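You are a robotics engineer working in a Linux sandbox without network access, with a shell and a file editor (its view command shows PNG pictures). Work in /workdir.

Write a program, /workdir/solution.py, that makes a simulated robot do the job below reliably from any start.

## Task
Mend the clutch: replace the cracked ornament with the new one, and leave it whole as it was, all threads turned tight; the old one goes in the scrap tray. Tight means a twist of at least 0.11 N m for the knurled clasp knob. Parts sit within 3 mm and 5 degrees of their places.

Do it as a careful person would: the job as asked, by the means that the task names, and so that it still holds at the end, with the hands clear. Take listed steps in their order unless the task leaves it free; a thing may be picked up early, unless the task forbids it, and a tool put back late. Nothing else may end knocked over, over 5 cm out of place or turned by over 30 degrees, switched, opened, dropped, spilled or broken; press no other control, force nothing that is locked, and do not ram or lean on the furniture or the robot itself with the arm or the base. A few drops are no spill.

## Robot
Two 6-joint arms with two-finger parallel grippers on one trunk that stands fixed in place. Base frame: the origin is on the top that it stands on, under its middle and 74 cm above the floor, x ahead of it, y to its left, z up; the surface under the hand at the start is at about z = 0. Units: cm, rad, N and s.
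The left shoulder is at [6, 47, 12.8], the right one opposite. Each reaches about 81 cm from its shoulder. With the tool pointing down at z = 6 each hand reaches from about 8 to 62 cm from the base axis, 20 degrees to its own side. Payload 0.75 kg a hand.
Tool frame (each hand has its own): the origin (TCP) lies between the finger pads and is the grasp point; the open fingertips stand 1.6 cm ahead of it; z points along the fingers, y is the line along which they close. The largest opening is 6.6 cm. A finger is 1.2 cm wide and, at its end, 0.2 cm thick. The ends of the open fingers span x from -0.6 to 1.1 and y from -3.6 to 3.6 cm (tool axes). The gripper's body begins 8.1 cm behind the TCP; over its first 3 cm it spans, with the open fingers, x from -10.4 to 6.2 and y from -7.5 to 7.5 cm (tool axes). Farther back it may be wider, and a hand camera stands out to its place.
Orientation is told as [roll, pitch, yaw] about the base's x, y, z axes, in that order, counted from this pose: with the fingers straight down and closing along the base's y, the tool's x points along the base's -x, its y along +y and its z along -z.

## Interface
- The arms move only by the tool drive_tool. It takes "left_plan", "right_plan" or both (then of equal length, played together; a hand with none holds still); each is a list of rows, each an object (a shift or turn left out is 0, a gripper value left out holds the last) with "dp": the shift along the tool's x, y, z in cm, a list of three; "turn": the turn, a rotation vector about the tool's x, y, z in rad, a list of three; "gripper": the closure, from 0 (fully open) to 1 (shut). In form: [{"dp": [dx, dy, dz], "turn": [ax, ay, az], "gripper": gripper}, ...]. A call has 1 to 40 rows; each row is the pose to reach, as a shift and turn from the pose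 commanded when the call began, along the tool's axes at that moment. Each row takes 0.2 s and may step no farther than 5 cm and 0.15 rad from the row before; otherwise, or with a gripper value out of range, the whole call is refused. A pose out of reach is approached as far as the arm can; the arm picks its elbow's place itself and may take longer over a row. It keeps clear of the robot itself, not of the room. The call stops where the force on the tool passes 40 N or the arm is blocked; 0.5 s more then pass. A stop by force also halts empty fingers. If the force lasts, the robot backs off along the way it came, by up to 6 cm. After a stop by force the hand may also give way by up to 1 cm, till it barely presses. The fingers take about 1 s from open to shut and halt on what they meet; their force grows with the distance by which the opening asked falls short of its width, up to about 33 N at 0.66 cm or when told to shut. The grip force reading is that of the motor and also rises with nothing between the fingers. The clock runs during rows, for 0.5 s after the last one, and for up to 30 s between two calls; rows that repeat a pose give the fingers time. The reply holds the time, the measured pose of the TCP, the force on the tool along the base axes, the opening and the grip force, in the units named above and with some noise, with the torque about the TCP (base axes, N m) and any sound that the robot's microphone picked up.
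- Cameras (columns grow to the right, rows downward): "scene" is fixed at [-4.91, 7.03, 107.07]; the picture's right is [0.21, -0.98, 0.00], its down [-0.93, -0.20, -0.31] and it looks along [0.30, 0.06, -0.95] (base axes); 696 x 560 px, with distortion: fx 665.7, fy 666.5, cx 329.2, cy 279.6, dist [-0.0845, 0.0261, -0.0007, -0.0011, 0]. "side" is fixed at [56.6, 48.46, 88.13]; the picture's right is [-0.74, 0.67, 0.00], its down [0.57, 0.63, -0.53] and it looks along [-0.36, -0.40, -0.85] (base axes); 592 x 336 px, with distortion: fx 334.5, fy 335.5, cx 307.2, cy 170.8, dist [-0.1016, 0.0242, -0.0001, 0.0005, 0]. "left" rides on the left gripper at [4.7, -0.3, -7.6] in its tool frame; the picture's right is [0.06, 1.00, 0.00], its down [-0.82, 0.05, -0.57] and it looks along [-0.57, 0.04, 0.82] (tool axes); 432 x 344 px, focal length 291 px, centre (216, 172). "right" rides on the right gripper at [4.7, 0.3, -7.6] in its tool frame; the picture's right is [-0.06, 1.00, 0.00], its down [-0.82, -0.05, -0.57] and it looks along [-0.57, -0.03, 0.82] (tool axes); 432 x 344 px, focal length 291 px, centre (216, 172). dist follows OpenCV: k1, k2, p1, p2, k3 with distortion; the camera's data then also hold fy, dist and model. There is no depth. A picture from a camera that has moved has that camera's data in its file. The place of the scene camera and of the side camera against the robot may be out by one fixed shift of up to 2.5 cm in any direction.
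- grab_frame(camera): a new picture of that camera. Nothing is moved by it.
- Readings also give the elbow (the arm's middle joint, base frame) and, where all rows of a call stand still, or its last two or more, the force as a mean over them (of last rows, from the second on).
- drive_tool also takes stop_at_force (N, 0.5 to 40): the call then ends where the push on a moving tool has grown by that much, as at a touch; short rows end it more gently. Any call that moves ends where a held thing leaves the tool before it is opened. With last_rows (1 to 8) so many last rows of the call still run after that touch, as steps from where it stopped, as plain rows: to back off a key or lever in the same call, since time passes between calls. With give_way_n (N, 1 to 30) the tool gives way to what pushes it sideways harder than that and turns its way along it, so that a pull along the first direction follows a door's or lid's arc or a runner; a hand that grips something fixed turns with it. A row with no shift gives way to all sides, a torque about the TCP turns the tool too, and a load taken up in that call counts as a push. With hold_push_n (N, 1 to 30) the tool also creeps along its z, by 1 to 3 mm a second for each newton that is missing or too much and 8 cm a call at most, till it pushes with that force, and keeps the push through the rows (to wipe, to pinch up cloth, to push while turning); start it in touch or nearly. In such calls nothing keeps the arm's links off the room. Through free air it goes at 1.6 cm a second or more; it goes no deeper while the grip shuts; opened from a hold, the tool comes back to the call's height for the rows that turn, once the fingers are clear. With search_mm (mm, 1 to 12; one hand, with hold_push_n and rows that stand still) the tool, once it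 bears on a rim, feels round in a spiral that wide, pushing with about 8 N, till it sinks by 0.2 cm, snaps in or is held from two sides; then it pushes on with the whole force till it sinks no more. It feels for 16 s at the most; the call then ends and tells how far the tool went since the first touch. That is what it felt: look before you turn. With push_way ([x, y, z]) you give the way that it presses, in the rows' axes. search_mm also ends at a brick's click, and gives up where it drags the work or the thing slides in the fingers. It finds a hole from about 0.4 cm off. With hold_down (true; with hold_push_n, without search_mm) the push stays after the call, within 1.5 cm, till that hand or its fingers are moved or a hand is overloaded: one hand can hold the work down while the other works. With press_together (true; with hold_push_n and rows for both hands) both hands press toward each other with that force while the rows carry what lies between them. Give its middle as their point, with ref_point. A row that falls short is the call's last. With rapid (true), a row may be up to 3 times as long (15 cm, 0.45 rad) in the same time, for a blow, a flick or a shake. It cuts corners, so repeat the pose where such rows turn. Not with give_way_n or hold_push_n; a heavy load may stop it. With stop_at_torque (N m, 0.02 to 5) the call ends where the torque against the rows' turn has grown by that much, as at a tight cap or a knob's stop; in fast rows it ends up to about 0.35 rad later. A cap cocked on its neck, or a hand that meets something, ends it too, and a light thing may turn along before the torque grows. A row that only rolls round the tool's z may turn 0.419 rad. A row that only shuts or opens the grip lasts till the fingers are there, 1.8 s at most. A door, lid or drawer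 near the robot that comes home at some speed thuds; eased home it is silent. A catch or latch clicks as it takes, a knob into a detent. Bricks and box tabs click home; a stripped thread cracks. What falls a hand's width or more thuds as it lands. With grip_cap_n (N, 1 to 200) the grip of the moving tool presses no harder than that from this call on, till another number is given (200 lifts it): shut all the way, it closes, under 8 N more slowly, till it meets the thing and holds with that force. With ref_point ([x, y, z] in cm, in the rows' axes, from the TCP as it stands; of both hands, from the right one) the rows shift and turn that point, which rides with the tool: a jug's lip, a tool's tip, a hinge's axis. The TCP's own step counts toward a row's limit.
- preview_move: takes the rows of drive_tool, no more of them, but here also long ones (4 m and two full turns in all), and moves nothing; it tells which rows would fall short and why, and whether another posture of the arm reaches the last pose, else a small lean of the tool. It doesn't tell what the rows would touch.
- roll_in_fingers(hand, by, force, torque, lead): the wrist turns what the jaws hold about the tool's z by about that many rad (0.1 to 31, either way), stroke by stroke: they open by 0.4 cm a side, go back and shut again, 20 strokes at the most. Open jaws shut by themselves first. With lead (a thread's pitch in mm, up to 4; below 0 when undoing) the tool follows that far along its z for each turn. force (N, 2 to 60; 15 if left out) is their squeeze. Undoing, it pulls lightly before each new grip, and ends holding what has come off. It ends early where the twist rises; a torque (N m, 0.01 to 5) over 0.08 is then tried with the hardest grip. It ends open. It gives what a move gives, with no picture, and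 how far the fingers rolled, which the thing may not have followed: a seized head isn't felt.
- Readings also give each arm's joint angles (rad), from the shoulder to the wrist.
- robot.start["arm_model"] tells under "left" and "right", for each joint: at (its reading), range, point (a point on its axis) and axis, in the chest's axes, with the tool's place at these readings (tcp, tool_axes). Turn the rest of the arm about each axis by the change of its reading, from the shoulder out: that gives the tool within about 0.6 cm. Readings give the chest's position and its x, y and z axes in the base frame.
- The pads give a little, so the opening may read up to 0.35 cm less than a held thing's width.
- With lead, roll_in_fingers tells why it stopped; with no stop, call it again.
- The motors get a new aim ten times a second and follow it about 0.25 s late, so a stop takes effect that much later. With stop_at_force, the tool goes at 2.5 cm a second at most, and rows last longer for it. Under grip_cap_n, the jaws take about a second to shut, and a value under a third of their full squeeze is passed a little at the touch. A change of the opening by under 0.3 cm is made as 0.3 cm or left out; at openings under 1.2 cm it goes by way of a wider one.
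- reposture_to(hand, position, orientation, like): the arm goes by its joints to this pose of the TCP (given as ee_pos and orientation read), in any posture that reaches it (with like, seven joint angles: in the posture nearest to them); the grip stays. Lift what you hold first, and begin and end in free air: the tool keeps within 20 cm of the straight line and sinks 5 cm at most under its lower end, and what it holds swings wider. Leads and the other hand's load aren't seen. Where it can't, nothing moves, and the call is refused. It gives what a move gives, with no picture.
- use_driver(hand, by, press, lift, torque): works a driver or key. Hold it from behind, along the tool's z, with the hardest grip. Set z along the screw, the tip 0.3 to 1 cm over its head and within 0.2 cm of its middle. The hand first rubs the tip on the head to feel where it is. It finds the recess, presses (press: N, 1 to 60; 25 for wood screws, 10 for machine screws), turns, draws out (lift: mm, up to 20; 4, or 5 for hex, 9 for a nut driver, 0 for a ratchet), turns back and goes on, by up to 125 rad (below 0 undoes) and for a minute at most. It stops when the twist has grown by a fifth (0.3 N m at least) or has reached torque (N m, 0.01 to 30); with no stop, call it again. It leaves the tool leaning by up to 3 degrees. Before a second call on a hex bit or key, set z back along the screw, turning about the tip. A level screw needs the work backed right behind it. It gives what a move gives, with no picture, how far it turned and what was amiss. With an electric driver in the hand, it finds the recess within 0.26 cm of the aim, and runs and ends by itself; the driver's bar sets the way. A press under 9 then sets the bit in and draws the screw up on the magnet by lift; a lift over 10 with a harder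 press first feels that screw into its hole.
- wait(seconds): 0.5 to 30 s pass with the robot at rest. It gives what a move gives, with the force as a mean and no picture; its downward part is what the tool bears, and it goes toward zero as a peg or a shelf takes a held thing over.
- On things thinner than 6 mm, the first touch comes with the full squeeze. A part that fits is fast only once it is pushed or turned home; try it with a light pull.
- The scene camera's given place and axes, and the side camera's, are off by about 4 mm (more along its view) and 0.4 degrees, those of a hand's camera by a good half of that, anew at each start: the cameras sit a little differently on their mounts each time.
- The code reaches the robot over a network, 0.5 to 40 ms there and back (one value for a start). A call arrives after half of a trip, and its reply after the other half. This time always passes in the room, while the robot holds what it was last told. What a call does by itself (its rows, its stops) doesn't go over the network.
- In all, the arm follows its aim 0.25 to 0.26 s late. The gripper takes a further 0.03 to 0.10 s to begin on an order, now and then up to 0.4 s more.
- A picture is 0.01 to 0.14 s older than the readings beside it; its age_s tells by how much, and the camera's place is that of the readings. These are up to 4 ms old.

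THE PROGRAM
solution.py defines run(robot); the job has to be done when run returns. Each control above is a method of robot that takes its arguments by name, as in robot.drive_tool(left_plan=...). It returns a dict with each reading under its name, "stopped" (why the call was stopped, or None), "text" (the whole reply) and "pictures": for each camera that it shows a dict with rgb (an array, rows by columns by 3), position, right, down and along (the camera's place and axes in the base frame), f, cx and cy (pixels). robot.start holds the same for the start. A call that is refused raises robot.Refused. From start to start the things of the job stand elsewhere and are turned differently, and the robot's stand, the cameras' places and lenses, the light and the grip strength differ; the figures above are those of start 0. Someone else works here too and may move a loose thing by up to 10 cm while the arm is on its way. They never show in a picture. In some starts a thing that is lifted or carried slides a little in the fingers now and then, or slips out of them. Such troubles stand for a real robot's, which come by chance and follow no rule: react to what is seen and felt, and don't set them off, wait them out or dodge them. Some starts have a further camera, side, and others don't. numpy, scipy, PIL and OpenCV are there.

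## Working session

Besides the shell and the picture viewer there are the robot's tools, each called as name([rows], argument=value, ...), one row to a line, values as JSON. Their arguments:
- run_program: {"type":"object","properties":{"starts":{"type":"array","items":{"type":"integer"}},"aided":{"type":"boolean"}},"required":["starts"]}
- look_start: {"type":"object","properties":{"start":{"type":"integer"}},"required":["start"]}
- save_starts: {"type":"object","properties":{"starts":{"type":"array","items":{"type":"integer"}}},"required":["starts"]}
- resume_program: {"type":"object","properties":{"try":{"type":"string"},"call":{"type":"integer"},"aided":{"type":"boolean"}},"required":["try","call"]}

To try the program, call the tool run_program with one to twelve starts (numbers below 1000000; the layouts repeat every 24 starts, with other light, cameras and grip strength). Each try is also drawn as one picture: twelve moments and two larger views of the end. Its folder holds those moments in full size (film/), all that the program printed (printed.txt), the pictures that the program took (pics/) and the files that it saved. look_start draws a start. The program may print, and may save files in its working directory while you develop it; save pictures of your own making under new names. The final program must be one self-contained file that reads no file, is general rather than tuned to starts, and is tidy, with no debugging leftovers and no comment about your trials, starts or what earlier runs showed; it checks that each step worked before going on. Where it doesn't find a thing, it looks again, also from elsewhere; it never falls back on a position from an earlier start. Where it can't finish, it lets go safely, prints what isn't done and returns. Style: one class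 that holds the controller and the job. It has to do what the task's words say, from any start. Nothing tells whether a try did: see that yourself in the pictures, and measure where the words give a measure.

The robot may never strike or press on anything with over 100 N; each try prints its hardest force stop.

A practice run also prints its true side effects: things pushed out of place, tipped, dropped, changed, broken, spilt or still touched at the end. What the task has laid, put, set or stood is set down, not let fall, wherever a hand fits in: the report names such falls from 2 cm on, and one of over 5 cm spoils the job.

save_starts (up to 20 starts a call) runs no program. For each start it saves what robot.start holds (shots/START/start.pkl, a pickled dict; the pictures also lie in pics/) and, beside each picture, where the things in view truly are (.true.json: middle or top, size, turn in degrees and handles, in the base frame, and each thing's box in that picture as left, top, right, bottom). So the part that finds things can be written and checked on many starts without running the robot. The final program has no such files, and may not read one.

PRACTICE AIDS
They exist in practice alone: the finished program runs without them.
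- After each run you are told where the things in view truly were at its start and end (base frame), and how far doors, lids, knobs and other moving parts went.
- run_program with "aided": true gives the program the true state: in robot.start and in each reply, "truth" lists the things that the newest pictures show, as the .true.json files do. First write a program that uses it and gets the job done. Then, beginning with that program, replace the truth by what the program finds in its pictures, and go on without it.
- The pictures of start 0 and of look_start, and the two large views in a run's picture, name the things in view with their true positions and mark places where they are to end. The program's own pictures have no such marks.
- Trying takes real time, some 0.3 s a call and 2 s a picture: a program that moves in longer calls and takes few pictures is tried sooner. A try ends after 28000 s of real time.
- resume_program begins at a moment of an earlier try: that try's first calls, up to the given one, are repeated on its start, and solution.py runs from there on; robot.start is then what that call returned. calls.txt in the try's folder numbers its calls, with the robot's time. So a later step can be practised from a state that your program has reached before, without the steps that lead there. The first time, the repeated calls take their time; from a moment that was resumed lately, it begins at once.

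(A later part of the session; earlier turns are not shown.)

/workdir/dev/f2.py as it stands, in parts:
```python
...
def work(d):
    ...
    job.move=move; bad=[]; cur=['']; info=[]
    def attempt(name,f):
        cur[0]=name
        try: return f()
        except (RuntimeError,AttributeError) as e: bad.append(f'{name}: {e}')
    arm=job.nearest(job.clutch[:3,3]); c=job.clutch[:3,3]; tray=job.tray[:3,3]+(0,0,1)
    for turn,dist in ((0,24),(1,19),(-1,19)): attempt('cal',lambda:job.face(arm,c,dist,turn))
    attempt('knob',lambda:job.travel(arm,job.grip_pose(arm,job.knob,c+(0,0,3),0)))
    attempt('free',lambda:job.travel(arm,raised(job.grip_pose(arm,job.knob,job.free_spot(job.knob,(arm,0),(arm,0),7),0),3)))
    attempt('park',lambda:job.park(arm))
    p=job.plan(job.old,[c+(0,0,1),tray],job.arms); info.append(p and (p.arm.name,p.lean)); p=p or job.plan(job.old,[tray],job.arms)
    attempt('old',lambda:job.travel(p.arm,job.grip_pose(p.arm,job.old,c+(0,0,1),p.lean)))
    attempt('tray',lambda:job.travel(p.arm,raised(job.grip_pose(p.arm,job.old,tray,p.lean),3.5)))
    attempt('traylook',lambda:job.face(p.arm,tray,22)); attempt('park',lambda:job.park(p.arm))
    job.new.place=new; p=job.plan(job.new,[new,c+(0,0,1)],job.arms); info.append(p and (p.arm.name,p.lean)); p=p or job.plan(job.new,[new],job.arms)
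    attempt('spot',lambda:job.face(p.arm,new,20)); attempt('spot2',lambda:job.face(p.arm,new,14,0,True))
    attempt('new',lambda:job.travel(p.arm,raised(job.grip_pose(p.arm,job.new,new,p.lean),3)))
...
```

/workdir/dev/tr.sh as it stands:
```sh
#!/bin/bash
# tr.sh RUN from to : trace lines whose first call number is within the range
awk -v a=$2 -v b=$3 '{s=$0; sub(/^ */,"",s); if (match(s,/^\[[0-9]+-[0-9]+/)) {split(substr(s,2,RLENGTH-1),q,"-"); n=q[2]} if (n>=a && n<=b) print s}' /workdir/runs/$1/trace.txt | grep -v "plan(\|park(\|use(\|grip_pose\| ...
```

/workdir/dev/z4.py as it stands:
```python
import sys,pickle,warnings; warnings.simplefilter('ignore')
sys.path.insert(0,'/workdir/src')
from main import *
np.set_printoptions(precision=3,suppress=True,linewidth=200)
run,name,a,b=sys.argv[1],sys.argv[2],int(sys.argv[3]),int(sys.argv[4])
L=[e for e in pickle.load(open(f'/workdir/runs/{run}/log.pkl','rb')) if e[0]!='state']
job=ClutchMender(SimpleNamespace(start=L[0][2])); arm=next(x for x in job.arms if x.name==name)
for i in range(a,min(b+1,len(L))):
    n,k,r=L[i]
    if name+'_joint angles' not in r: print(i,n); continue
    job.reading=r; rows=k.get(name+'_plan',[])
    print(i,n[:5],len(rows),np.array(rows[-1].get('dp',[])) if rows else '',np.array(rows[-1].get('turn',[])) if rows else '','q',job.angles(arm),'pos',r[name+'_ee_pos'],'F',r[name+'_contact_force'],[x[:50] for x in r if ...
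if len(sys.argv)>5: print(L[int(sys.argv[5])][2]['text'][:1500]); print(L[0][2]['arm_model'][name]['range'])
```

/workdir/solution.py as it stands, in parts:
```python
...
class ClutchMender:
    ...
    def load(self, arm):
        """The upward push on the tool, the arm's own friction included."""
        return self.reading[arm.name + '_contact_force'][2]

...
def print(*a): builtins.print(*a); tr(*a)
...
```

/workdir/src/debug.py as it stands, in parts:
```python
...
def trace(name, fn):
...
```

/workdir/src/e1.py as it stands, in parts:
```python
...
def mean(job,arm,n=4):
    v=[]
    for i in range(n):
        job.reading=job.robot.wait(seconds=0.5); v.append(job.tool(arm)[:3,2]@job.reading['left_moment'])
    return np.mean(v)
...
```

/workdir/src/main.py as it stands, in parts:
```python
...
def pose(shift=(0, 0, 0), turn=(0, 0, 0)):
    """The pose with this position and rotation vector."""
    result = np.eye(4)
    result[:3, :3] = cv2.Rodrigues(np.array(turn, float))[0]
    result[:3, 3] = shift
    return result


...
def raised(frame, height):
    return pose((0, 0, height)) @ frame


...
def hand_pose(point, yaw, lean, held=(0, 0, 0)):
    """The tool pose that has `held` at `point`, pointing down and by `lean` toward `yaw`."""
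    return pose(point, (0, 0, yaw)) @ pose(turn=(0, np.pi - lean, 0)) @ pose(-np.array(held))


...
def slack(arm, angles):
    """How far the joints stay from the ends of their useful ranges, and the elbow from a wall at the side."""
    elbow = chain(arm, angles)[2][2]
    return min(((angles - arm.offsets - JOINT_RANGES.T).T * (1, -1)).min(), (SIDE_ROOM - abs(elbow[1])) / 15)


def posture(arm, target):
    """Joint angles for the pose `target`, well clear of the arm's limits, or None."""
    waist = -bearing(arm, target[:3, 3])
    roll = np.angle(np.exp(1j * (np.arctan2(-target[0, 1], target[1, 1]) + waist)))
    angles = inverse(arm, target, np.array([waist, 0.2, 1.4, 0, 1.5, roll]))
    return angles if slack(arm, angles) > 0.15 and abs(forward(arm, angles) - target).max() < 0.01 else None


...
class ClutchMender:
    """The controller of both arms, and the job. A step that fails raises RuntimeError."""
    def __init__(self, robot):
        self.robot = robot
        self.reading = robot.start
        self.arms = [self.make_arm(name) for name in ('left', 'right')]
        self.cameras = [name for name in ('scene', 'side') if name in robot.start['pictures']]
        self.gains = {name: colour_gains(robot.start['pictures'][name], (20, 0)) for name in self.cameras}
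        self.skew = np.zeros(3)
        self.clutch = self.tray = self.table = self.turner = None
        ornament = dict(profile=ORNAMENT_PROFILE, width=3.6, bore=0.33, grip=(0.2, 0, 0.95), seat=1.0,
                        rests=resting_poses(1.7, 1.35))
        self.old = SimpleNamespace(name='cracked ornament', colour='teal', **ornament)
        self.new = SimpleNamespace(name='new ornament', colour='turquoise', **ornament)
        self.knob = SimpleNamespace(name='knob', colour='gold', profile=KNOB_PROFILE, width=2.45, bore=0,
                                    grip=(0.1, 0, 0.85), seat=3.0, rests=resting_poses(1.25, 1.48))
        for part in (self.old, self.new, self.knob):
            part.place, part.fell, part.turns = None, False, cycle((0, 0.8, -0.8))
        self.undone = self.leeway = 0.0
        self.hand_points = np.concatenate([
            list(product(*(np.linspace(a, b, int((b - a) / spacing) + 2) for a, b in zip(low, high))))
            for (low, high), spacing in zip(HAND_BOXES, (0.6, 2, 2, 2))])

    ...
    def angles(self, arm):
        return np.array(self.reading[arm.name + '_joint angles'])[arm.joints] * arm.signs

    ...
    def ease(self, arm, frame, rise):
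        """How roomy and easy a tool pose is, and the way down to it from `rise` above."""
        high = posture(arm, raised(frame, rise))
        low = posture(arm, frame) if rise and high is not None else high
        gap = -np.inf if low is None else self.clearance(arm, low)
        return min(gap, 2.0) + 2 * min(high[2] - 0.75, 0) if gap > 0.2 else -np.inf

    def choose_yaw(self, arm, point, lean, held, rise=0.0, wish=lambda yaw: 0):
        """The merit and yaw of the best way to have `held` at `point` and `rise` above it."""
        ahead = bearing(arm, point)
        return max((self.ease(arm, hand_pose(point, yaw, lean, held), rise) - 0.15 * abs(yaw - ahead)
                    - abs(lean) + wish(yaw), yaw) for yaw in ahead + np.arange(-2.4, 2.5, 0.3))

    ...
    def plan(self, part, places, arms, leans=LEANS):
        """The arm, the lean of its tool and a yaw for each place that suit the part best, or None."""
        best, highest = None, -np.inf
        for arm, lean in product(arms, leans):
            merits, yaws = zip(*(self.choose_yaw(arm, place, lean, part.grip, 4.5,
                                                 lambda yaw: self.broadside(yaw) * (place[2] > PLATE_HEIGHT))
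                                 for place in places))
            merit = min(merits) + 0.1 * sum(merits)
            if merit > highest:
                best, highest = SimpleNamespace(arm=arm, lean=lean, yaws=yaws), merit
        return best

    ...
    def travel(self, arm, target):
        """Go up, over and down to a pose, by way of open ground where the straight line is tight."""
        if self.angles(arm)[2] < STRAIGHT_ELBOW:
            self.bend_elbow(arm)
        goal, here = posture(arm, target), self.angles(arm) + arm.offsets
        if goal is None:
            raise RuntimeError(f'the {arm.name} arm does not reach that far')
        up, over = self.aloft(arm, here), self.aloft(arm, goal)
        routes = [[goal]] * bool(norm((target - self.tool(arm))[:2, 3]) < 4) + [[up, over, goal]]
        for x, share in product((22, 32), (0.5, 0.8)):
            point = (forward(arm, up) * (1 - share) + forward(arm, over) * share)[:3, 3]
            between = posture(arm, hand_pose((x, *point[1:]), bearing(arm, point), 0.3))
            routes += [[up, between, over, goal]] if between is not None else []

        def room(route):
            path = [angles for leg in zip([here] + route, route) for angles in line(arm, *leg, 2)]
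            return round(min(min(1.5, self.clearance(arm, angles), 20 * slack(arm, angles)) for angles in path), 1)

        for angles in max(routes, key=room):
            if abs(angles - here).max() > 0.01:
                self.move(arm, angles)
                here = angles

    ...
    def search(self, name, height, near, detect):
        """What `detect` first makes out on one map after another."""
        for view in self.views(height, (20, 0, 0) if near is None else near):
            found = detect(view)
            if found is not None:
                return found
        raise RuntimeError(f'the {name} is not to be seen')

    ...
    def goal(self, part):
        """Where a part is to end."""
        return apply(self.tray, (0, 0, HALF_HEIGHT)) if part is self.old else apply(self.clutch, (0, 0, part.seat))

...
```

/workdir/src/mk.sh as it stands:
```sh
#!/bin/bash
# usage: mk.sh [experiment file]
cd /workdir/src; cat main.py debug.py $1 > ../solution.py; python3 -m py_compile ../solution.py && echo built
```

```bash
cd /workdir; grep -n "JOINT_RANGES =" src/main_v7.py src/main_v13.py src/main_v16.py runs/046_start149/solution.py; cat > dev/k2.py <<'E'
import sys,pickle,glob,warnings; warnings.simplefilter('ignore')
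import numpy as np
for d in sorted(sum([glob.glob(f'/workdir/runs/{p}') for p in sys.argv[1:]],[])):
    try: L=[e for e in pickle.load(open(d+'/log.pkl','rb')) if e[0]!='state']
    except Exception: continue
    out=[]
    for n in ('left','right'):
        q=np.array([(i,e[2][n+'_joint angles'][3],*e[2][n+'_ee_pos']) for i,e in enumerate(L) if n+'_joint angles' in e[2]])
        k=q[:,1].argmin(); out.append(f'{n} min {q[k,1]:.2f} @{int(q[k,0])} {q[k,2:].round(0)}')
    print(d[-12:],*out,'FELL' if any('out of reach' in key for e in L for key in e[2]) else '')
E
python3 dev/k2.py '031_*' '042_*' '043_*' '046_*' | awk '{ if ($4<0.62 || $0 ~ /right min 0.[0-5]/ || $0 ~ /FELL/) print }'
```

```text
src/main_v7.py:44:JOINT_RANGES = np.array([(-3.05, 3.05), (-1.8, 1.22), (0.2, 3.1), (-1.25, 1.25), (0.3, 2.2), (-3.05, 3.05)])
src/main_v13.py:45:JOINT_RANGES = np.array([(-3.05, 3.05), (-1.8, 1.22), (0.2, 3.1), (-1.25, 1.25), (0.3, 2.2), (-3.05, 3.05)])
src/main_v16.py:45:JOINT_RANGES = np.array([(-3.05, 3.05), (-1.8, 1.22), (0.2, 3.1), (-1.25, 1.25), (0.3, 2.2), (-3.05, 3.05)])
runs/046_start149/solution.py:45:JOINT_RANGES = np.array([(-3.05, 3.05), (-1.8, 1.22), (0.2, 3.1), (-1.25, 1.25), (0.3, 2.2), (-3.05, 3.05)])
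/031_start83 left min 0.26 @181 [ 29. -14.  22.] right min 0.25 @0 [29. -3. 28.] 
/031_start86 left min 0.38 @275 [ 13. -10.  23.] right min 0.56 @0 [28. -5. 28.] 
/031_start87 left min 0.40 @140 [ 18. -20.  21.] right min 1.59 @0 [ 30. -47.  32.] 
/031_start89 left min 0.30 @158 [  2. -12.  22.] right min 1.59 @0 [ 30. -47.  32.] 
/031_start91 left min 0.54 @110 [28. -0. 21.] right min 0.56 @182 [30. -1. 21.] 
/031_start92 left min 0.73 @275 [35. 10. 22.] right min 0.48 @223 [24.  6. 21.] 
/031_start93 left min 0.57 @109 [28. -1. 20.] right min 0.58 @256 [29.  0. 22.] 
042_start108 left min 0.62 @100 [29. -0. 22.] right min 0.51 @229 [18.  3. 22.] 
042_start110 left min 0.53 @130 [30.  0. 22.] right min 0.28 @277 [ 44. -10.  21.] 
042_start112 left min 0.65 @17 [29. -1. 22.] right min 0.53 @266 [28.  0. 22.] 
042_start113 left min 0.37 @365 [  3. -13.  21.] right min 1.59 @0 [ 30. -47.  32.] FELL
042_start115 left min 0.51 @124 [30.  0. 22.] right min 0.42 @286 [16.  4. 22.] 
042_start116 left min 1.16 @139 [24.  6. 21.] right min 0.56 @193 [23.  5. 21.] 
042_start117 left min 0.58 @235 [17. -3. 21.] right min 0.49 @192 [29.  1. 21.] 
042_start118 left min 0.44 @129 [24. -5. 21.] right min 0.67 @184 [36. -8. 22.] 
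042_start119 left min 0.55 @127 [29. -1. 21.] right min 0.38 @182 [41. -2. 21.] 
043_start110 left min 0.56 @127 [30. -0. 21.] right min 0.53 @209 [29. -0. 22.] 
043_start113 left min 0.51 @142 [  2. -13.   6.] right min 1.59 @0 [ 30. -47.  32.] 
043_start120 left min 0.49 @170 [36. -8. 21.] right min 1.59 @0 [ 30. -47.  32.] 
043_start121 left min 0.67 @233 [26.  3. 22.] right min 0.50 @188 [14.  5. 22.] 
043_start122 left min 0.57 @123 [30.  1. 22.] right min 0.25 @0 [29. -4. 28.] 
043_start123 left min 0.41 @207 [40. -7. 21.] right min 1.59 @0 [ 30. -47.  32.] 
043_start124 left min 0.37 @185 [41. -1. 20.] right min 0.72 @0 [28. -6. 28.] 
043_start125 left min 0.25 @192 [ 28. -13.  22.] right min 0.58 @0 [28. -5. 28.] 
043_start127 left min 0.44 @151 [ 20. -12.  22.] right min 0.33 @0 [29. -4. 28.] 
043_start128 left min 0.54 @126 [29. -5. 21.] right min 0.98 @1 [ 26. -12.  31.] 
043_start129 left min 0.38 @196 [18. -4. 22.] right min 0.87 @0 [28. -8. 28.] 
046_start144 left min 0.49 @177 [36. -8.  7.] right min 1.59 @0 [ 30. -47.  32.] 
046_start145 left min 0.80 @251 [28.  5. 22.] right min 0.57 @198 [14.  5. 21.] 
046_start146 left min 0.60 @131 [29.  1. 22.] right min 0.30 @0 [29. -4. 28.] 
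046_start147 left min 0.27 @192 [38.  5. 22.] right min 0.43 @0 [28. -4. 28.] 
046_start148 left min 0.28 @210 [41. -1. 21.] right min 0.40 @1 [28. -4. 28.] 
046_start149 left min 0.03 @249 [ 27. -12.   5.] right min 1.59 @0 [ 30. -47.  32.] 
046_start151 left min 0.32 @136 [ 20. -13.  22.] right min 1.59 @0 [ 30. -47.  32.] 
046_start152 left min 0.49 @129 [29. -5. 22.] right min 1.03 @16 [29. -4. 21.] 
046_start153 left min 0.47 @192 [18. -4. 22.] right min 0.87 @0 [28. -8. 28.] 
046_start154 left min 0.45 @172 [43.  2. 22.] right min 1.59 @0 [ 30. -47.  32.] 
```

```bash
cd /workdir; python3 dev/z4.py 046_start149 left 236 252 | cut -c1-220; cat > dev/k3.py <<'E'
import sys,pickle,glob,re,warnings; warnings.simplefilter('ignore')
sys.path.insert(0,'/workdir/src')
from main import *
np.set_printoptions(precision=2,suppress=True,linewidth=170)
E=[]
for d in sorted(glob.glob('/workdir/runs/0[2-5]*')):
    try: T=open(d+'/trace.txt').read()
    except Exception: continue
    m=re.search(r'watch_clutch\((\w+)\).* clutch T\[([^\]]*)\][^\n]*\n[^\n]*calibrate',T); c=re.search(r' cl \[([^\]]*)\]',T)
    if not (m and c): continue
    est=np.array(m[2].split(),float); true=np.array(c[1].split(','),float); s=np.array([6,47 if m[1]=='left' else -47])
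    E.append((norm(true[:2]-s),norm(est[:2]-s)-norm(true[:2]-s),est[2]-12.1))
E=np.array(E); print(len(E),E.mean(0),E.std(0),E.max(0),E.min(0))
F=E[E[:,0]>51]; print(len(F),F.mean(0),F.std(0),F.max(0),F.min(0)); x=F[:,1]*0.88+F[:,2]*0.47; print(np.sort(x))
E
python3 dev/k3.py
```

```text
236 drive 1 [] [] q [ 1.215  1.251  0.031  0.054  1.702 -0.042] pos [26.68, -11.67, 5.33] F [1.5, -3.3, 2.2] ['left_mean force', 'right_mean force'] 
237 drive 0   q [ 1.215  1.251  0.031  0.054  1.702 -0.042] pos [26.68, -11.67, 5.33] F [2.3, -4.8, 2.1] ['left_mean force', 'right_mean force'] 
238 drive 1 [] [] q [ 1.215  1.253  0.031  0.054  1.702 -0.042] pos [26.67, -11.67, 5.33] F [0.9, -4.6, 2.6] ['left_mean force', 'right_mean force'] 
239 grab_frame
240 drive 1 [] [] q [ 1.215  1.253  0.031  0.054  1.702 -0.042] pos [26.67, -11.68, 5.32] F [1.2, -3.3, 2.2] ['left_mean force', 'right_mean force'] 
241 drive 0   q [ 1.215  1.253  0.031  0.054  1.702 -0.042] pos [26.66, -11.68, 5.32] F [1.7, -4.2, 1.5] ['left_mean force', 'right_mean force'] 
242 drive 1 [] [] q [ 1.215  1.253  0.031  0.054  1.702 -0.042] pos [26.66, -11.68, 5.31] F [1.8, -4.2, 2.7] ['left_mean force', 'right_mean force'] 
243 grab_frame
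244 drive 1 [] [] q [ 1.215  1.253  0.031  0.054  1.702 -0.042] pos [26.65, -11.69, 5.31] F [0.6, -3.1, 2.1] ['left_mean force', 'right_mean force'] 
245 drive 0   q [ 1.215  1.253  0.031  0.054  1.702 -0.042] pos [26.65, -11.69, 5.3] F [0.7, -3.4, 1.4] ['left_mean force', 'right_mean force'] 
246 drive 1 [] [] q [ 1.215  1.253  0.031  0.054  1.702 -0.042] pos [26.64, -11.69, 5.3] F [1.0, -3.2, 2.2] ['left_mean force', 'right_mean force'] 
247 grab_frame
248 drive 1 [] [] q [ 1.215  1.253  0.031  0.054  1.702 -0.042] pos [26.64, -11.7, 5.3] F [1.6, -3.5, 1.2] ['left_mean force', 'right_mean force'] 
249 drive 0   q [ 1.215  1.253  0.03   0.054  1.702 -0.044] pos [26.64, -11.7, 5.29] F [1.5, -2.8, 2.3] ['left_mean force', 'right_mean force'] 
250 drive 1 [] [] q [ 1.216  1.253  0.03   0.054  1.702 -0.044] pos [26.64, -11.73, 5.3] F [1.2, -3.3, 2.4] ['left_mean force', 'right_mean force'] 
251 grab_frame
252 drive 1 [] [] q [ 1.216  1.253  0.03   0.054  1.702 -0.044] pos [26.64, -11.73, 5.29] F [0.6, -2.0, 1.3] ['left_mean force', 'right_mean force'] 
168 [46.75 -0.02  0.2 ] [5.24 0.28 0.17] [55.09  0.77  0.78] [37.24 -0.9  -0.33]
55 [52.37 -0.03  0.14] [0.38 0.3  0.15] [55.09  0.55  0.46] [52.24 -0.9  -0.33]
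[-0.64 -0.6  -0.46 -0.46 -0.44 -0.32 -0.32 -0.18 -0.15 -0.12 -0.11 -0.1  -0.09 -0.08 -0.06 -0.06 -0.04 -0.04 -0.01 -0.01 -0.    0.01  0.03  0.04  0.05  0.05  0.08  0.08
  0.09  0.11  0.11  0.12  0.13  0.14  0.15  0.16  0.18  0.18  0.18  0.19  0.2   0.2   0.22  0.22  0.23  0.23  0.24  0.24  0.25  0.27  0.27  0.35  0.38  0.48  0.53]
```

```bash
cd /workdir; python3 - <<'E'
import pickle,numpy as np
L=[e for e in pickle.load(open('/workdir/runs/046_start149/log.pkl','rb')) if e[0]!='state']
for i,e in enumerate(L):
    r=e[2]
    if 'left_joint angles' in r and r['left_joint angles'][3]<0.6 and e[0]=='drive_tool':
        print(i,len(e[1].get('left_plan',[])),np.round(r['left_joint angles'],2),r['left_ee_pos'])
        if r['left_joint angles'][3]<0.1: break
E
grep -n "travel(left" runs/046_start149/trace.txt | sed -n 12,22p | cut -c1-140
```

```text
205 19 [ 1.22  0.71  0.    0.58  0.02  1.67 -0.04] [25.23, -6.23, 20.11]
208 5 [ 1.22  0.7   0.    0.55  0.04  1.7  -0.05] [24.44, -6.22, 21.79]
209 2 [ 1.22  0.78  0.    0.47  0.05  1.5  -0.06] [26.17, -11.01, 20.74]
212 6 [ 1.21  0.9   0.    0.26  0.04  1.58 -0.05] [27.25, -11.78, 20.34]
213 2 [ 1.21  0.94  0.    0.16  0.04  1.52 -0.05] [27.91, -13.59, 21.5]
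214 7 [ 1.21  1.22  0.    0.04  0.04  1.58 -0.05] [27.9, -14.04, 7.9]
136:            [208-210 t247] travel(left,T[ 27.55 -10.76   7.38]z[  7.8 -20.9]) -> None
142:          [212-214 t254] travel(left,T[ 28.42 -12.87   5.4 ]z[  5.9 -15.9]) -> None
149:      [225-224 t262] travel(left,T[28.   45.12 28.  ]z[ 0. -0.]) -> RAISED
156:        [226-225 t263] travel(left,T[23.13  8.03 19.12]z[ 0. -0.]) -> RAISED
161:      [227-226 t264] travel(left,T[28.   45.12 28.  ]z[ 0. -0.]) -> RAISED
168:        [228-227 t264] travel(left,T[23.13  8.03 19.12]z[ 0. -0.]) -> RAISED
173:      [229-228 t265] travel(left,T[28.   45.12 28.  ]z[ 0. -0.]) -> RAISED
180:          [232-231 t267] travel(left,T[21.04 12.08 25.83]z[ 0. -0.]) -> RAISED
186:      [233-232 t268] travel(left,T[28.   45.12 28.  ]z[ 0. -0.]) -> RAISED
193:          [236-235 t269] travel(left,T[21.05 12.08 25.84]z[ 0. -0.]) -> RAISED
199:      [237-236 t270] travel(left,T[28.   45.12 28.  ]z[ 0. -0.]) -> RAISED
```

```bash
cd /workdir; cat /tmp/ed.py 2>/dev/null | head -12; cat > /tmp/ed.py <<'E'
p='/workdir/src/main.py'; s=open(p).read()
def rep(a,b,n=1):
    global s
    assert s.count(a)==n,(s.count(a),a); s=s.replace(a,b)
rep('''def posture(arm, target):
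    """Joint angles for the pose `target`, well clear of the arm's limits, or None."""''','''def posture(arm, target, margin=0.15):
    """Joint angles for the pose `target`, a margin clear of the arm's limits, or None."""''')
rep("return angles if slack(arm, angles) > 0.15 and abs(","return angles if slack(arm, angles) > margin and abs(")
rep("goal, here = posture(arm, target), self.angles(arm) + arm.offsets","goal, here = posture(arm, target, 0), self.angles(arm) + arm.offsets")
rep('''grip=(0.2, 0, 0.95), seat=1.0,
                        rests=''','''grip=(0.2, 0, 0.95), seat=1.0,
                        headroom=5.2, rests=''')
rep("grip=(0.1, 0, 0.85), seat=3.0, rests=","grip=(0.1, 0, 0.85), seat=3.0, headroom=2.5, rests=")
rep("self.choose_yaw(arm, place, lean, part.grip, 4.5,","self.choose_yaw(arm, place, lean, part.grip, part.headroom,")
open(p,'w').write(s)
E
python3 /tmp/ed.py; grep -n "4\.5" src/main.py; awk 'length>120' src/main.py; python3 - <<'E'
import sys,pickle,warnings; warnings.simplefilter('ignore')
sys.path.insert(0,'/workdir/src')
from main import *
job=ClutchMender.__new__(ClutchMender); vars(job).update(pickle.load(open('/workdir/runs/056_start191/job.pkl','rb')))
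job.knob.headroom=2.5; arm=job.arms[0]; c=job.clutch.copy()
for extra in (0,0.3,0.6,0.8,1.0,1.2):
    way=(c[:3,3]-arm.points[0])*(1,1,0); job.clutch=pose(way/norm(way)*extra)@c
    p=job.goal(job.knob); plan=job.plan(job.knob,[p],[arm],[0])
    q=[posture(arm,raised(hand_pose(p,0,0,job.knob.grip),r),0) for r in (0,3,3.7,4)]
    print(extra,plan and np.round(plan.yaws,2),[x is not None and round(x[2],2) for x in q])
E
```

```text
p='/workdir/src/main.py'; s=open(p).read()
def rep(a,b):
    global s
    assert s.count(a)==1,(s.count(a),a); s=s.replace(a,b)
rep('''        clutch = self.clutch if arm.clutch is None else arm.clutch
        if clutch is not None:
            things.append((apply(clutch, (0, 0, 1.2)), 4.4))
            gaps += [box_distance(points, raised(clutch, -6), (8.5, 2.4, 5.5)) + 0.5,
                     box_distance(points, raised(clutch, -10), (*HOLDER_HALF, 2))]
''','''        if self.clutch is not None:
            things.append((apply(self.clutch, (0, 0, 1.2)), 4.4))
            gaps += [box_distance(points, raised(self.clutch, -6), (8.5, 2.4, 5.5)) + 0.5,
25:HOLDER_HALF = (10.5, 4.5)
787:            merit = self.ease(arm, frame, 4.5) + 4 * min(abs(release - lean), abs(turn) - 0.2) - 0.5 * abs(lean)
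948:            if all(self.choose_yaw(arm, point, lean, part.grip, 4.5)[0] > 1.4 - abs(lean) for arm, lean in users):
0 [0.05] [np.float64(0.83), np.float64(0.68), np.float64(0.63), np.float64(0.61)]
0.3 [0.05] [np.float64(0.8), np.float64(0.64), np.float64(0.59), np.float64(0.56)]
0.6 [0.05] [np.float64(0.77), np.float64(0.59), np.float64(0.54), np.float64(0.51)]
0.8 [-3.25] [np.float64(0.75), np.float64(0.56), np.float64(0.5), np.float64(0.47)]
1.0 None [np.float64(0.72), np.float64(0.53), np.float64(0.46), False]
1.2 None [np.float64(0.7), np.float64(0.49), False, False]
```

```bash
cd /workdir; python3 - <<'E'
p='/workdir/src/main.py'; s=open(p).read()
def rep(a,b,n=1):
    global s
    assert s.count(a)==n,(s.count(a),a); s=s.replace(a,b)
rep('''            merit = self.ease(arm, frame, 4.5) + 4 * min(abs(release - lean), abs(turn) - 0.2) - 0.5 * abs(lean)
''','''            gain = min(abs(release - lean), abs(turn) - 0.2)
            merit = self.ease(arm, frame, part.headroom) + 4 * gain - 0.5 * abs(lean)
''')
rep('''            if all(self.choose_yaw(arm, point, lean, part.grip, 4.5)[0] > 1.4 - abs(lean) for arm, lean in users):
''','''            if all(self.choose_yaw(arm, point, lean, part.grip, part.headroom)[0] > 1.4 - abs(lean)
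                   for arm, lean in users):
''')
open(p,'w').write(s)
E
sed -i 's/job.free_spot(job.knob,(arm,0),(arm,0),7)/job.free_spot(job.knob,(arm,0),(arm,0),7)/' dev/f2.py; timeout 550 python3 dev/f2.py | cut -c1-220; src/mk.sh
```

```text
 0 tray [29.6 29.1] new [36.8 -8.2] [('left', 0), ('left', 0.3)] elbow 53.8 gap 1.1 free []
 1 tray [21.4 25.6] new [ 25.2 -13.5] [('left', 0), ('right', 0)] elbow 55.2 gap 1.3 old []
 2 tray [29.4 32.7] new [40.6 -8. ] [('left', 0.15), ('right', 0)] elbow 51.9 gap 1.2 old []
 3 tray [22.9 28.3] new [38.7  0.3] [('left', 0), ('left', 0)] elbow 55.5 gap 1.3 old []
 4 tray [34.8 26.7] new [43.3 -4.9] [('left', 0), ('right', 0.3)] elbow 51.6 gap 1.3 old []
 5 tray [24.3 33.1] new [ 27.6 -13.5] [('left', 0), ('right', 0.3)] elbow 55.4 gap 1.3 old []
 6 tray [18.9 25.2] new [ 16.6 -20.5] [('left', 0), ('right', 0)] elbow 54.9 gap 1.3 old []
 7 tray [ 19.6 -12.8] new [27.1 11.7] [('left', -0.3), ('left', 0)] elbow 52.6 gap 1.1 old []
 8 tray [40.3 22.5] new [ 20.5 -18.1] [('left', 0.3), ('right', 0)] elbow 52.5 gap 1.1 old []
 9 tray [39.1 32.7] new [18.8 -4.8] [('left', 0), ('left', 0)] elbow 50.6 gap 1.3 old []
10 tray [24.7 35.6] new [43.3  0.7] [('left', 0), ('left', 0.15)] elbow 54.9 gap 1.3 old []
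11 tray [22.8 34.2] new [ 30.8 -15.4] [('left', 0), ('left', 0.6)] elbow 55.0 gap 1.3 old []
12 tray [21.8 21.4] new [ 15.7 -19. ] [('left', 0), ('right', 0)] elbow 54.7 gap 1.3 old []
13 tray [40.1 16.6] new [  6.4 -16.5] [('left', 0.45), ('right', 0)] elbow 55.1 gap 1.0 old []
14 tray [23.4 34.4] new [17.5 -3. ] [('left', 0), ('right', 0)] elbow 54.7 gap 1.3 old []
15 tray [ 17.9 -19. ] new [24.2 23.3] [('left', 0.6), ('left', 0)] elbow 52.8 gap 0.9 old []
16 tray [21.7 23.1] new [ 33.  -17.1] [('left', 0.15), ('right', 0)] elbow 53.9 gap 1.2 old []
17 tray [  2.7 -13.1] new [21.2  8.9] [('right', 0.3), ('left', 0)] elbow 55.0 gap 1.1 old []
18 tray [40.5 17. ] new [ 33.5 -11.4] [('left', 0), ('right', 0)] elbow 51.5 gap 1.3 old []
19 tray [37.  30.4] new [ 18.3 -28.3] [('left', 0.15), ('right', 0)] elbow 53.3 gap 1.2 old []
20 tray [41.5 32.1] new [ 27.2 -21.2] [('left', 0), ('right', 0.3)] elbow 50.3 gap 1.3 old []
21 tray [38.1 21.1] new [ 22.1 -19.7] [('left', 0), ('right', 0)] elbow 50.7 gap 1.3 old []
22 tray [31.8 27. ] new [35.2 -7.8] [('left', 0.3), ('right', 0)] elbow 52.1 gap 1.1 old []
23 tray [30.5 29.6] new [40.5 -1.1] [('left', 0), ('right', 0)] elbow 50.8 gap 1.3 old []
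built
```

run_program(starts=[191,179,185,192,193,196,183,180], aided=true)

```text
start 191: the program ran to its end; ended at 486 s after 381 calls; force stops 0; side effects: none; picture: runs/057_start191/film.png
truly, at the start (base frame, cm): ornament middle [40.5, -1.1, 1.0], turned -132.0 degrees; knurled clasp knob middle [29.0, 0.0, 15.1], turned -90.0 degrees; cracked ornament middle [29.0, 0.0, 13.1], turned -90.0 degrees; scrap tray top [31.4, 30.8, 0.4], turned -72.0 degrees; box clutch middle [29.0, 0.0, 8.0], turned -90.0 degrees; scrap tray middle [31.4, 30.8, 1.3], turned -72.0 degrees; leaflet middle [65.1, 11.2, 13.3], turned -100.0 degrees
truly, at the end (base frame, cm): ornament middle [29.0, 0.1, 13.1], turned -151.0 degrees; knurled clasp knob middle [29.0, 0.1, 15.1], turned -90.0 degrees; cracked ornament middle [30.7, 30.1, 1.4], turned -115.0 degrees; scrap tray top [31.4, 30.8, 0.4], turned -72.0 degrees; scrap tray middle [31.4, 30.8, 1.3], turned -72.0 degrees
      [358-373 t474] tighten(left) -> 0.26
The clutch is mended.
real 488 cpu 32 sim 485.5

start 179: the program ran to its end; ended at 501 s after 390 calls; force stops 0; side effects: none; picture: runs/057_start179/film.png
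truly, at the start (base frame, cm): ornament middle [30.8, -15.4, 1.0], turned -24.0 degrees; knurled clasp knob middle [29.0, 10.0, 15.1], turned -90.0 degrees; cracked ornament middle [29.0, 10.0, 13.1], turned -90.0 degrees; scrap tray top [24.2, 35.5, 0.4], turned -68.0 degrees; box clutch middle [29.0, 10.0, 8.0], turned -90.0 degrees; scrap tray middle [24.2, 35.5, 1.3], turned -68.0 degrees; leaflet middle [61.0, 12.1, 13.3], turned -92.0 degrees
truly, at the end (base frame, cm): ornament middle [29.0, 9.9, 13.1], turned -62.0 degrees; knurled clasp knob middle [29.0, 9.9, 15.1], turned -109.0 degrees; cracked ornament middle [23.4, 34.9, 1.4], turned -102.0 degrees; scrap tray top [24.2, 35.5, 0.4], turned -68.0 degrees; scrap tray middle [24.2, 35.5, 1.3], turned -68.0 degrees; box clutch middle [29.0, 9.9, 8.0], turned -91.0 degrees
      [346-362 t472] tighten(left) -> 0.14
      [369-383 t490] tighten(left) -> 0.27
The clutch is mended.
real 520 cpu 38 sim 500.7

start 185: the program ran to its end; ended at 528 s after 419 calls; force stops 0; side effects: none; picture: runs/057_start185/film.png
truly, at the start (base frame, cm): ornament middle [21.2, 8.9, 1.0], turned 57.0 degrees; knurled clasp knob middle [11.0, 10.0, 15.1], turned 90.0 degrees; cracked ornament middle [11.0, 10.0, 13.1], turned 90.0 degrees; scrap tray top [1.6, -13.6, 0.4], turned 89.0 degrees; box clutch middle [11.0, 10.0, 8.0], turned 90.0 degrees
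truly, at the end (base frame, cm): ornament middle [10.9, 10.0, 13.1], turned 60.0 degrees; knurled clasp knob middle [11.0, 9.9, 15.1], turned -95.0 degrees; cracked ornament middle [1.9, -12.6, 1.4], turned 135.0 degrees; scrap tray top [1.6, -13.6, 0.4], turned 89.0 degrees; box clutch middle [11.0, 9.9, 8.0], turned 89.0 degrees
      !! 250 drive_tool None [('left hand out of reach, approached as far as the arm can', "row 4 (row 4: the arm would meet the robot's body; short by 1.0 cm and 0.052 rad)")]
Could not screw the knob on tight: the left arm fell short.
      [366-382 t493] tighten(left) -> 0.17
      [389-412 t519] tighten(left) -> 0.25
The clutch is mended.
real 531 cpu 31 sim 527.6

start 192: the program ran to its end; ended at 442 s after 365 calls; force stops 0; side effects: none; picture: runs/057_start192/film.png
truly, at the start (base frame, cm): ornament middle [36.8, -8.2, 1.0], turned -28.0 degrees; knurled clasp knob middle [19.0, 10.0, 15.1], turned -90.0 degrees; cracked ornament middle [19.0, 10.0, 13.1], turned -90.0 degrees; scrap tray top [30.2, 29.9, 0.4], turned -72.0 degrees; scrap tray middle [30.2, 29.9, 1.3], turned -72.0 degrees; box clutch middle [19.0, 10.0, 8.0], turned -90.0 degrees; leaflet middle [61.6, 14.7, 13.3], turned -95.0 degrees
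truly, at the end (base frame, cm): ornament middle [18.9, 10.0, 13.1], turned 31.0 degrees; knurled clasp knob middle [18.9, 10.0, 15.1], turned -62.0 degrees; cracked ornament middle [30.3, 29.6, 1.4], turned -107.0 degrees; scrap tray top [30.2, 29.9, 0.4], turned -72.0 degrees; scrap tray middle [30.2, 29.9, 1.3], turned -72.0 degrees; box clutch middle [18.9, 10.0, 8.0], turned -90.0 degrees; repair ticket middle [55.4, -23.0, 3.1], turned -90.0 degrees
      [344-358 t432] tighten(left) -> 0.24
The clutch is mended.
real 458 cpu 29 sim 441.6

start 193: the program ran to its end; ended at 471 s after 401 calls; force stops 0; side effects: none; picture: runs/057_start193/film.png
truly, at the start (base frame, cm): ornament middle [25.2, -13.5, 1.0], turned -37.0 degrees; knurled clasp knob middle [14.0, 5.0, 15.1], turned -90.0 degrees; cracked ornament middle [14.0, 5.0, 13.1], turned -90.0 degrees; scrap tray top [22.6, 26.1, 0.4], turned -96.0 degrees; leaflet middle [47.4, 16.1, 13.3], turned -76.0 degrees; box clutch middle [14.0, 5.0, 8.0], turned -90.0 degrees; scrap tray middle [22.6, 26.1, 1.3], turned -96.0 degrees; repair ticket middle [50.4, -28.0, 3.1], turned -90.0 degrees
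truly, at the end (base frame, cm): ornament middle [14.1, 4.9, 13.1], turned -91.0 degrees; knurled clasp knob middle [14.0, 4.9, 15.1], turned 107.0 degrees; cracked ornament middle [22.4, 26.0, 1.4], turned -148.0 degrees; scrap tray top [22.6, 26.1, 0.4], turned -96.0 degrees; scrap tray middle [22.6, 26.1, 1.3], turned -96.0 degrees; repair ticket middle [50.4, -28.0, 3.1], turned -90.0 degrees; leaflet middle [47.4, 16.1, 13.3], turned -76.0 degrees; ribbon reel middle [60.8, 50.0, 1.3], turned -40.0 degrees
      [379-394 t460] tighten(left) -> 0.24
The clutch is mended.
real 481 cpu 26 sim 471.0

start 196: the program ran to its end; ended at 504 s after 391 calls; force stops 0; side effects: none; picture: runs/057_start196/film.png
truly, at the start (base frame, cm): ornament middle [43.3, -4.9, 1.0], turned -160.0 degrees; knurled clasp knob middle [24.0, 5.0, 15.1], turned -90.0 degrees; cracked ornament middle [24.0, 5.0, 13.1], turned -90.0 degrees; scrap tray top [35.0, 27.1, 0.4], turned -70.0 degrees; box clutch middle [24.0, 5.0, 8.0], turned -90.0 degrees; scrap tray middle [35.0, 27.1, 1.3], turned -70.0 degrees; leaflet middle [64.4, 10.0, 13.3], turned -95.0 degrees
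truly, at the end (base frame, cm): ornament middle [24.0, 5.0, 13.1], turned 146.0 degrees; knurled clasp knob middle [24.0, 5.0, 15.1], turned 10.0 degrees; cracked ornament middle [34.9, 26.8, 1.4], turned -111.0 degrees; scrap tray top [35.0, 27.1, 0.4], turned -70.0 degrees; scrap tray middle [35.0, 27.1, 1.3], turned -70.0 degrees
      !! 92 drive_tool stopped in row 7 (left hand): the held thing left the tool; the commanded pose is now the measured one []
Could not take the knob off: the knob slipped out of the fingers.
      [370-384 t494] tighten(left) -> 0.24
The clutch is mended.
real 501 cpu 29 sim 504.1

start 183: the program ran to its end; ended at 580 s after 479 calls; force stops 0; side effects: none; picture: runs/057_start183/film.png
truly, at the start (base frame, cm): ornament middle [24.2, 23.3, 1.0], turned 167.0 degrees; knurled clasp knob middle [11.0, 10.0, 15.1], turned 90.0 degrees; cracked ornament middle [11.0, 10.0, 13.1], turned 90.0 degrees; scrap tray top [18.4, -19.5, 0.4], turned 57.0 degrees; scrap tray middle [18.4, -19.5, 1.3], turned 57.0 degrees
truly, at the end (base frame, cm): ornament middle [10.9, 10.0, 13.1], turned -158.0 degrees; knurled clasp knob middle [11.0, 10.1, 15.1], turned 150.0 degrees; cracked ornament middle [18.0, -19.4, 1.4], turned -163.0 degrees; scrap tray top [18.4, -19.0, 0.4], turned 57.0 degrees; scrap tray middle [18.4, -19.0, 1.3], turned 57.0 degrees; box clutch middle [11.0, 10.1, 8.0], turned 89.0 degrees
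      !! 251 drive_tool stopped in row 5 (left hand): the held thing left the tool; the commanded pose is now the measured one []
Could not screw the knob on tight: the knob slipped out of the fingers.
      [451-472 t571] tighten(left) -> 0.24
The clutch is mended.
real 576 cpu 35 sim 580.1

start 180: the program ran to its end; ended at 577 s after 464 calls; force stops 0; side effects: none; picture: runs/057_start180/film.png
truly, at the start (base frame, cm): ornament middle [15.7, -19.0, 1.0], turned 71.0 degrees; knurled clasp knob middle [29.0, 0.0, 15.1], turned -90.0 degrees; cracked ornament middle [29.0, 0.0, 13.1], turned -90.0 degrees; scrap tray top [21.6, 22.2, 0.4], turned -93.0 degrees; box clutch middle [29.0, 0.0, 8.0], turned -90.0 degrees; scrap tray middle [21.6, 22.2, 1.3], turned -93.0 degrees; leaflet middle [66.4, -2.2, 13.3], turned -92.0 degrees
truly, at the end (base frame, cm): ornament middle [29.0, 0.0, 13.1], turned -2.0 degrees; knurled clasp knob middle [29.0, 0.0, 15.1], turned -60.0 degrees; cracked ornament middle [22.2, 21.7, 1.4], turned -136.0 degrees; scrap tray top [21.6, 22.2, 0.4], turned -93.0 degrees; scrap tray middle [21.6, 22.2, 1.3], turned -93.0 degrees
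      !! 90 drive_tool None [('heard', 'thud')]
Could not take the knob off: the fingers did not get hold of the knob.
      [440-456 t565] tighten(left) -> 0.22
The clutch is mended.
real 568 cpu 43 sim 576.5
```

```bash
cd /workdir; dev/tr.sh 057_start180 60 100 250
```

```text
[59-64 t88] centre(left,[0.10,0,0.85],T[29.25  0.64 15.76]z[0.1 0.1],0.11)
[65-65 t89] grasp(left,knob,T[29.25  0.64 15.76]z[0.1 0.1]) rel [0.12 0.   3.15] tilt 0.1 TRUE [0.  0.  3.2] tilt 0 yaw 53.0 cl [29.0, 0.0, 8.0] 0 undone 21.3 tw -0.07 open 2.41 F [1.9, -4.4, 1.8] M [0.13, -0.04, -0.07]
[57-65 t89] regrip(left,-2.60)
[66-66 t92] stroke(left,2.60) -> True rel [-0.06 -0.06  3.2 ] tilt 1.0 TRUE [0.  0.  3.3] tilt 0 yaw -11.0 cl [29.0, 0.1, 8.0] 0 undone 26.5 tw -0.09 open 2.41 F [1.5, -2.3, 1.6] M [0.11, 0.07, -0.09]
[69-70 t98] slide(left,[0.10,0,0.85],T[29.25  0.64 15.83]z[0.1 0.1],0,0.20) -> True
[71-70 t98] centre(left,[0.10,0,0.85],T[29.25  0.64 15.83]z[0.1 0.1],0.11)
[71-71 t99] grasp(left,knob,T[29.25  0.64 15.83]z[0.1 0.1]) rel [-0.02  0.01  3.28] tilt 0.2 TRUE [0.  0.  3.3] tilt 0 yaw -11.0 cl [28.9, 0.1, 8.0] 0 undone 26.5 tw -0.03 open 2.24 F [1.9, -5.9, 1.4] M [0.05, 0.07, -0.03]
[67-71 t99] regrip(left,-2.60)
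[72-72 t102] stroke(left,2.60) -> True rel [-0.09 -0.03  3.38] tilt 1.2 TRUE [0.  0.  3.4] tilt 0 yaw -74.0 cl [28.9, 0.1, 8.0] 0 undone 31.7 tw -0.08 open 2.24 F [-2.1, 3.5, -0.1] M [-0.03, -0.1, -0.08]
[75-78 t109] slide(left,[0.10,0,0.85],T[29.25  0.64 15.89]z[0.1 0.1],0,0.20) -> True
[79-80 t110] centre(left,[0.10,0,0.85],T[29.25  0.64 15.89]z[0.1 0.1],0.11)
[81-81 t112] grasp(left,knob,T[29.25  0.64 15.89]z[0.1 0.1]) rel [-0.05  0.02  3.4 ] tilt 0.2 TRUE [0.  0.  3.4] tilt 0 yaw -74.0 cl [28.9, 0.0, 8.0] 0 undone 31.7 tw 0.03 open 2.38 F [1.5, -4.5, 1.5] M [0.05, 0.02, 0.03]
[73-81 t112] regrip(left,-2.60)
[82-82 t115] stroke(left,2.60) -> True rel [-0.08  0.06  3.51] tilt 1.4 TRUE [0.  0.  3.4] tilt 0 yaw -136.0 cl [28.9, 0.1, 8.1] 0 undone 36.9 tw -0.11 open 2.38 F [-0.1, 2.4, -0.4] M [0.07, 0.01, -0.11]
[85-87 t122] centre(left,[0.10,0,0.85],T[29.26  0.64 15.96]z[0.1 0.1],0.11)
[88-88 t123] grasp(left,knob,T[29.26  0.64 15.96]z[0.1 0.1]) rel [ 0.15 -0.04  3.47] tilt 0.4 TRUE [0.  0.  3.4] tilt 0 yaw -139.0 cl [28.9, 0.1, 8.0] 0 undone 36.9 tw -0.11 open 2.31 F [-0.6, 1.9, 0.4] M [-0.06, -0.01, -0.11]
[83-88 t123] regrip(left,-2.60)
[89-89 t125] stroke(left,1.21) -> True rel [-0.07 -0.11  3.8 ] tilt 2.0 TRUE [ 0.3 -0.1  3.7] tilt 2 yaw 78.0 cl [29.0, 0.0, 8.0] 0 undone 40.7 tw -0.08 open 2.3 F [1.3, -2.7, 2.0] M [0.08, 0.03, -0.08]
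!! 90 drive_tool None [('heard', 'thud')]
[92-92 t129] slide(left,[0.10,0,0.85],T[29.26  0.64 15.99]z[0.1 0.1],0,0.20) -> True
[93-93 t130] centre(left,[0.10,0,0.85],T[29.26  0.64 15.99]z[0.1 0.1],0.11)
[94-94 t131] grasp(left,knob,T[29.26  0.64 15.99]z[0.1 0.1]) -> RAISED undone 40.7 tw -0.03 open 0.0 F [0.5, -0.5, 0.9] M [0.11, -0.05, -0.03]
[90-94 t131] regrip(left,-2.60) -> RAISED
[15-94 t131] take_knob_off(False) -> RAISED
Could not take the knob off: the fingers did not get hold of the knob.
[95-99 t142] let_go()
```

```bash
cd /workdir; dev/tr.sh 057_start185 238 256 200; grep -n "travel(left\|free_spot" runs/057_start185/trace.txt | sed -n 5,26p | cut -c1-140; python3 dev/z4.py 057_start185 left 246 252 | cut -c1-200
```

```text
[231-239 t281] slide(left,[-0.09 -0.03  1.89],T[12.22  9.96 12.39]z[-0.5  0.4],-0.50,0.15) -> False rel [-0.04  0.    1.01] tilt 0.9 TRUE [ 0.  -0.1  1. ] tilt 1 yaw 61.0 cl [11.0, 10.0, 8.0] 0
[244-243 t287] watch_clutch(left,..,True) -> True hits 126 share 0.96 clutch T[12.29  9.97 12.37]z[ 0.8 -0.3]
[242-243 t287] height_on_stud(left,new ornament) -> 0.03 hits 16 share 0.64
[175-243 t287] fit_new_ornament(False)
!! 250 drive_tool None [('left hand out of reach, approached as far as the arm can', "row 4 (row 4: the arm would meet the robot's body; short by 1.0 cm and 0.052 rad)")]
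[245-250 t297] spot(left,knob) -> RAISED
[244-250 t297] pick_up(left,knob,0) -> RAISED
[244-250 t297] fetch(knob,[left],[0]) -> RAISED
[244-250 t297] put_knob_on(False) -> RAISED
Could not screw the knob on tight: the left arm fell short.
[251-253 t303] let_go()
[257-256 t307] watch_clutch(left,..,True) -> True hits 106 share 0.93 clutch T[12.33  9.97 12.35]z[ 1.  -0.1]
28:      [16-17 t24] travel(left,T[12.42 10.04 19.25]z[0. 0.]) -> None
80:      [90-89 t121] free_spot(knob,[left,0.01],[left,0],7) -> [-1.02 14.08  1.3 ]
83:        [90-94 t133] travel(left,T[-0.97 14.18  5.7 ]z[-0.4 -0.7]) -> None
93:          [108-110 t154] travel(left,T[28.   45.12 28.  ]z[ 0. -0.]) -> None
142:            [180-181 t231] travel(left,T[21.53 14.06 10.4 ]z[ 0. -0.]) -> None
144:            [183-185 t238] travel(left,T[23.07  7.74  6.8 ]z[-4.5 10.4]) -> None
150:          [187-187 t242] travel(left,T[22.62  9.07  5.21]z[0. 0.]) -> None
161:      [204-206 t258] travel(left,T[12.18 10.1  19.85]z[-0.  0.]) -> None
181:        [242-242 t287] travel(left,T[11.61 12.56 18.16]z[ 0. -0.]) -> None
191:            [245-247 t293] travel(left,T[-0.23 19.23 10.4 ]z[-0. -0.]) -> None
194:            [249-250 t297] travel(left,T[-1.69 12.62  6.8 ]z[5.5 9.9]) -> RAISED
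201:      [252-252 t302] travel(left,T[28.   45.12 28.  ]z[ 0. -0.]) -> None
207:        [254-255 t307] travel(left,T[10.98 12.24 20.14]z[ 0. -0.]) -> None
210:        [257-257 t310] travel(left,T[ 9.98 11.08 20.12]z[ 0. -0.]) -> None
214:          [259-260 t315] travel(left,T[28.   45.12 28.  ]z[ 0. -0.]) -> None
221:            [263-266 t328] travel(left,T[-4.18 18.09 10.4 ]z[ 0. -0.]) -> None
223:            [268-270 t334] travel(left,T[-0.65 13.68  6.98]z[ 0. -0.]) -> None
229:          [272-275 t346] travel(left,T[-0.91 13.81  4.89]z[-0. -0.]) -> None
240:        [289-292 t365] travel(left,T[12.36 10.04 19.91]z[-0.3 -0.6]) -> None
326:        [415-415 t523] travel(left,T[10.82 12.22 20.11]z[ 0. -0.]) -> None
331:      [418-418 t527] travel(left,T[28.   45.12 28.  ]z[ 0. -0.]) -> None
246 drive 6 [  9.154 -10.104  -0.074] [-0.001  0.015  0.381] q [ 1.794 -0.251  1.888  0.021  1.529  0.03 ] pos [-0.59, 20.02, 21.39] F [0.5, -5.3, 2.0] [] 
247 drive 5 [-0.155  0.352 10.99 ] [-0.001  0.017 -0.018] q [ 1.796 -0.168  2.175  0.023  1.166  0.037] pos [-0.53, 20.35, 10.74] F [0.2, 0.1, 1.9] [] 
248 grab_frame
249 drive 5 [  0.419  -0.438 -10.067] [0.003 0.    0.015] q [ 1.799 -0.239  1.925  0.023  1.517  0.04 ] pos [-0.63, 20.54, 19.98] F [0.6, 0.0, -3.2] [] 
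250 drive 5 [-6.938 -0.217 -1.278] [-0.036  0.179  0.299] q [ 1.824  0.038  1.587 -0.017  1.719 -0.187] pos [-1.91, 14.89, 21.35] F [4.3, 10.4, -2.5] ['left hand out of reach, approached as far as the
251 drive 1 [] [] q [ 1.824  0.038  1.585 -0.017  1.721 -0.188] pos [-1.9, 14.9, 21.37] F [3.8, 11.0, -2.4] ['left_mean force', 'right_mean force'] 
252 drive 17 [39.777 13.582  1.129] [ 0.245 -0.14  -2.011] q [ 0.106 -0.436  1.861  0.045  1.78   0.105] pos [26.91, 43.89, 26.96] F [-3.4, -0.1, -3.7] [] 
```

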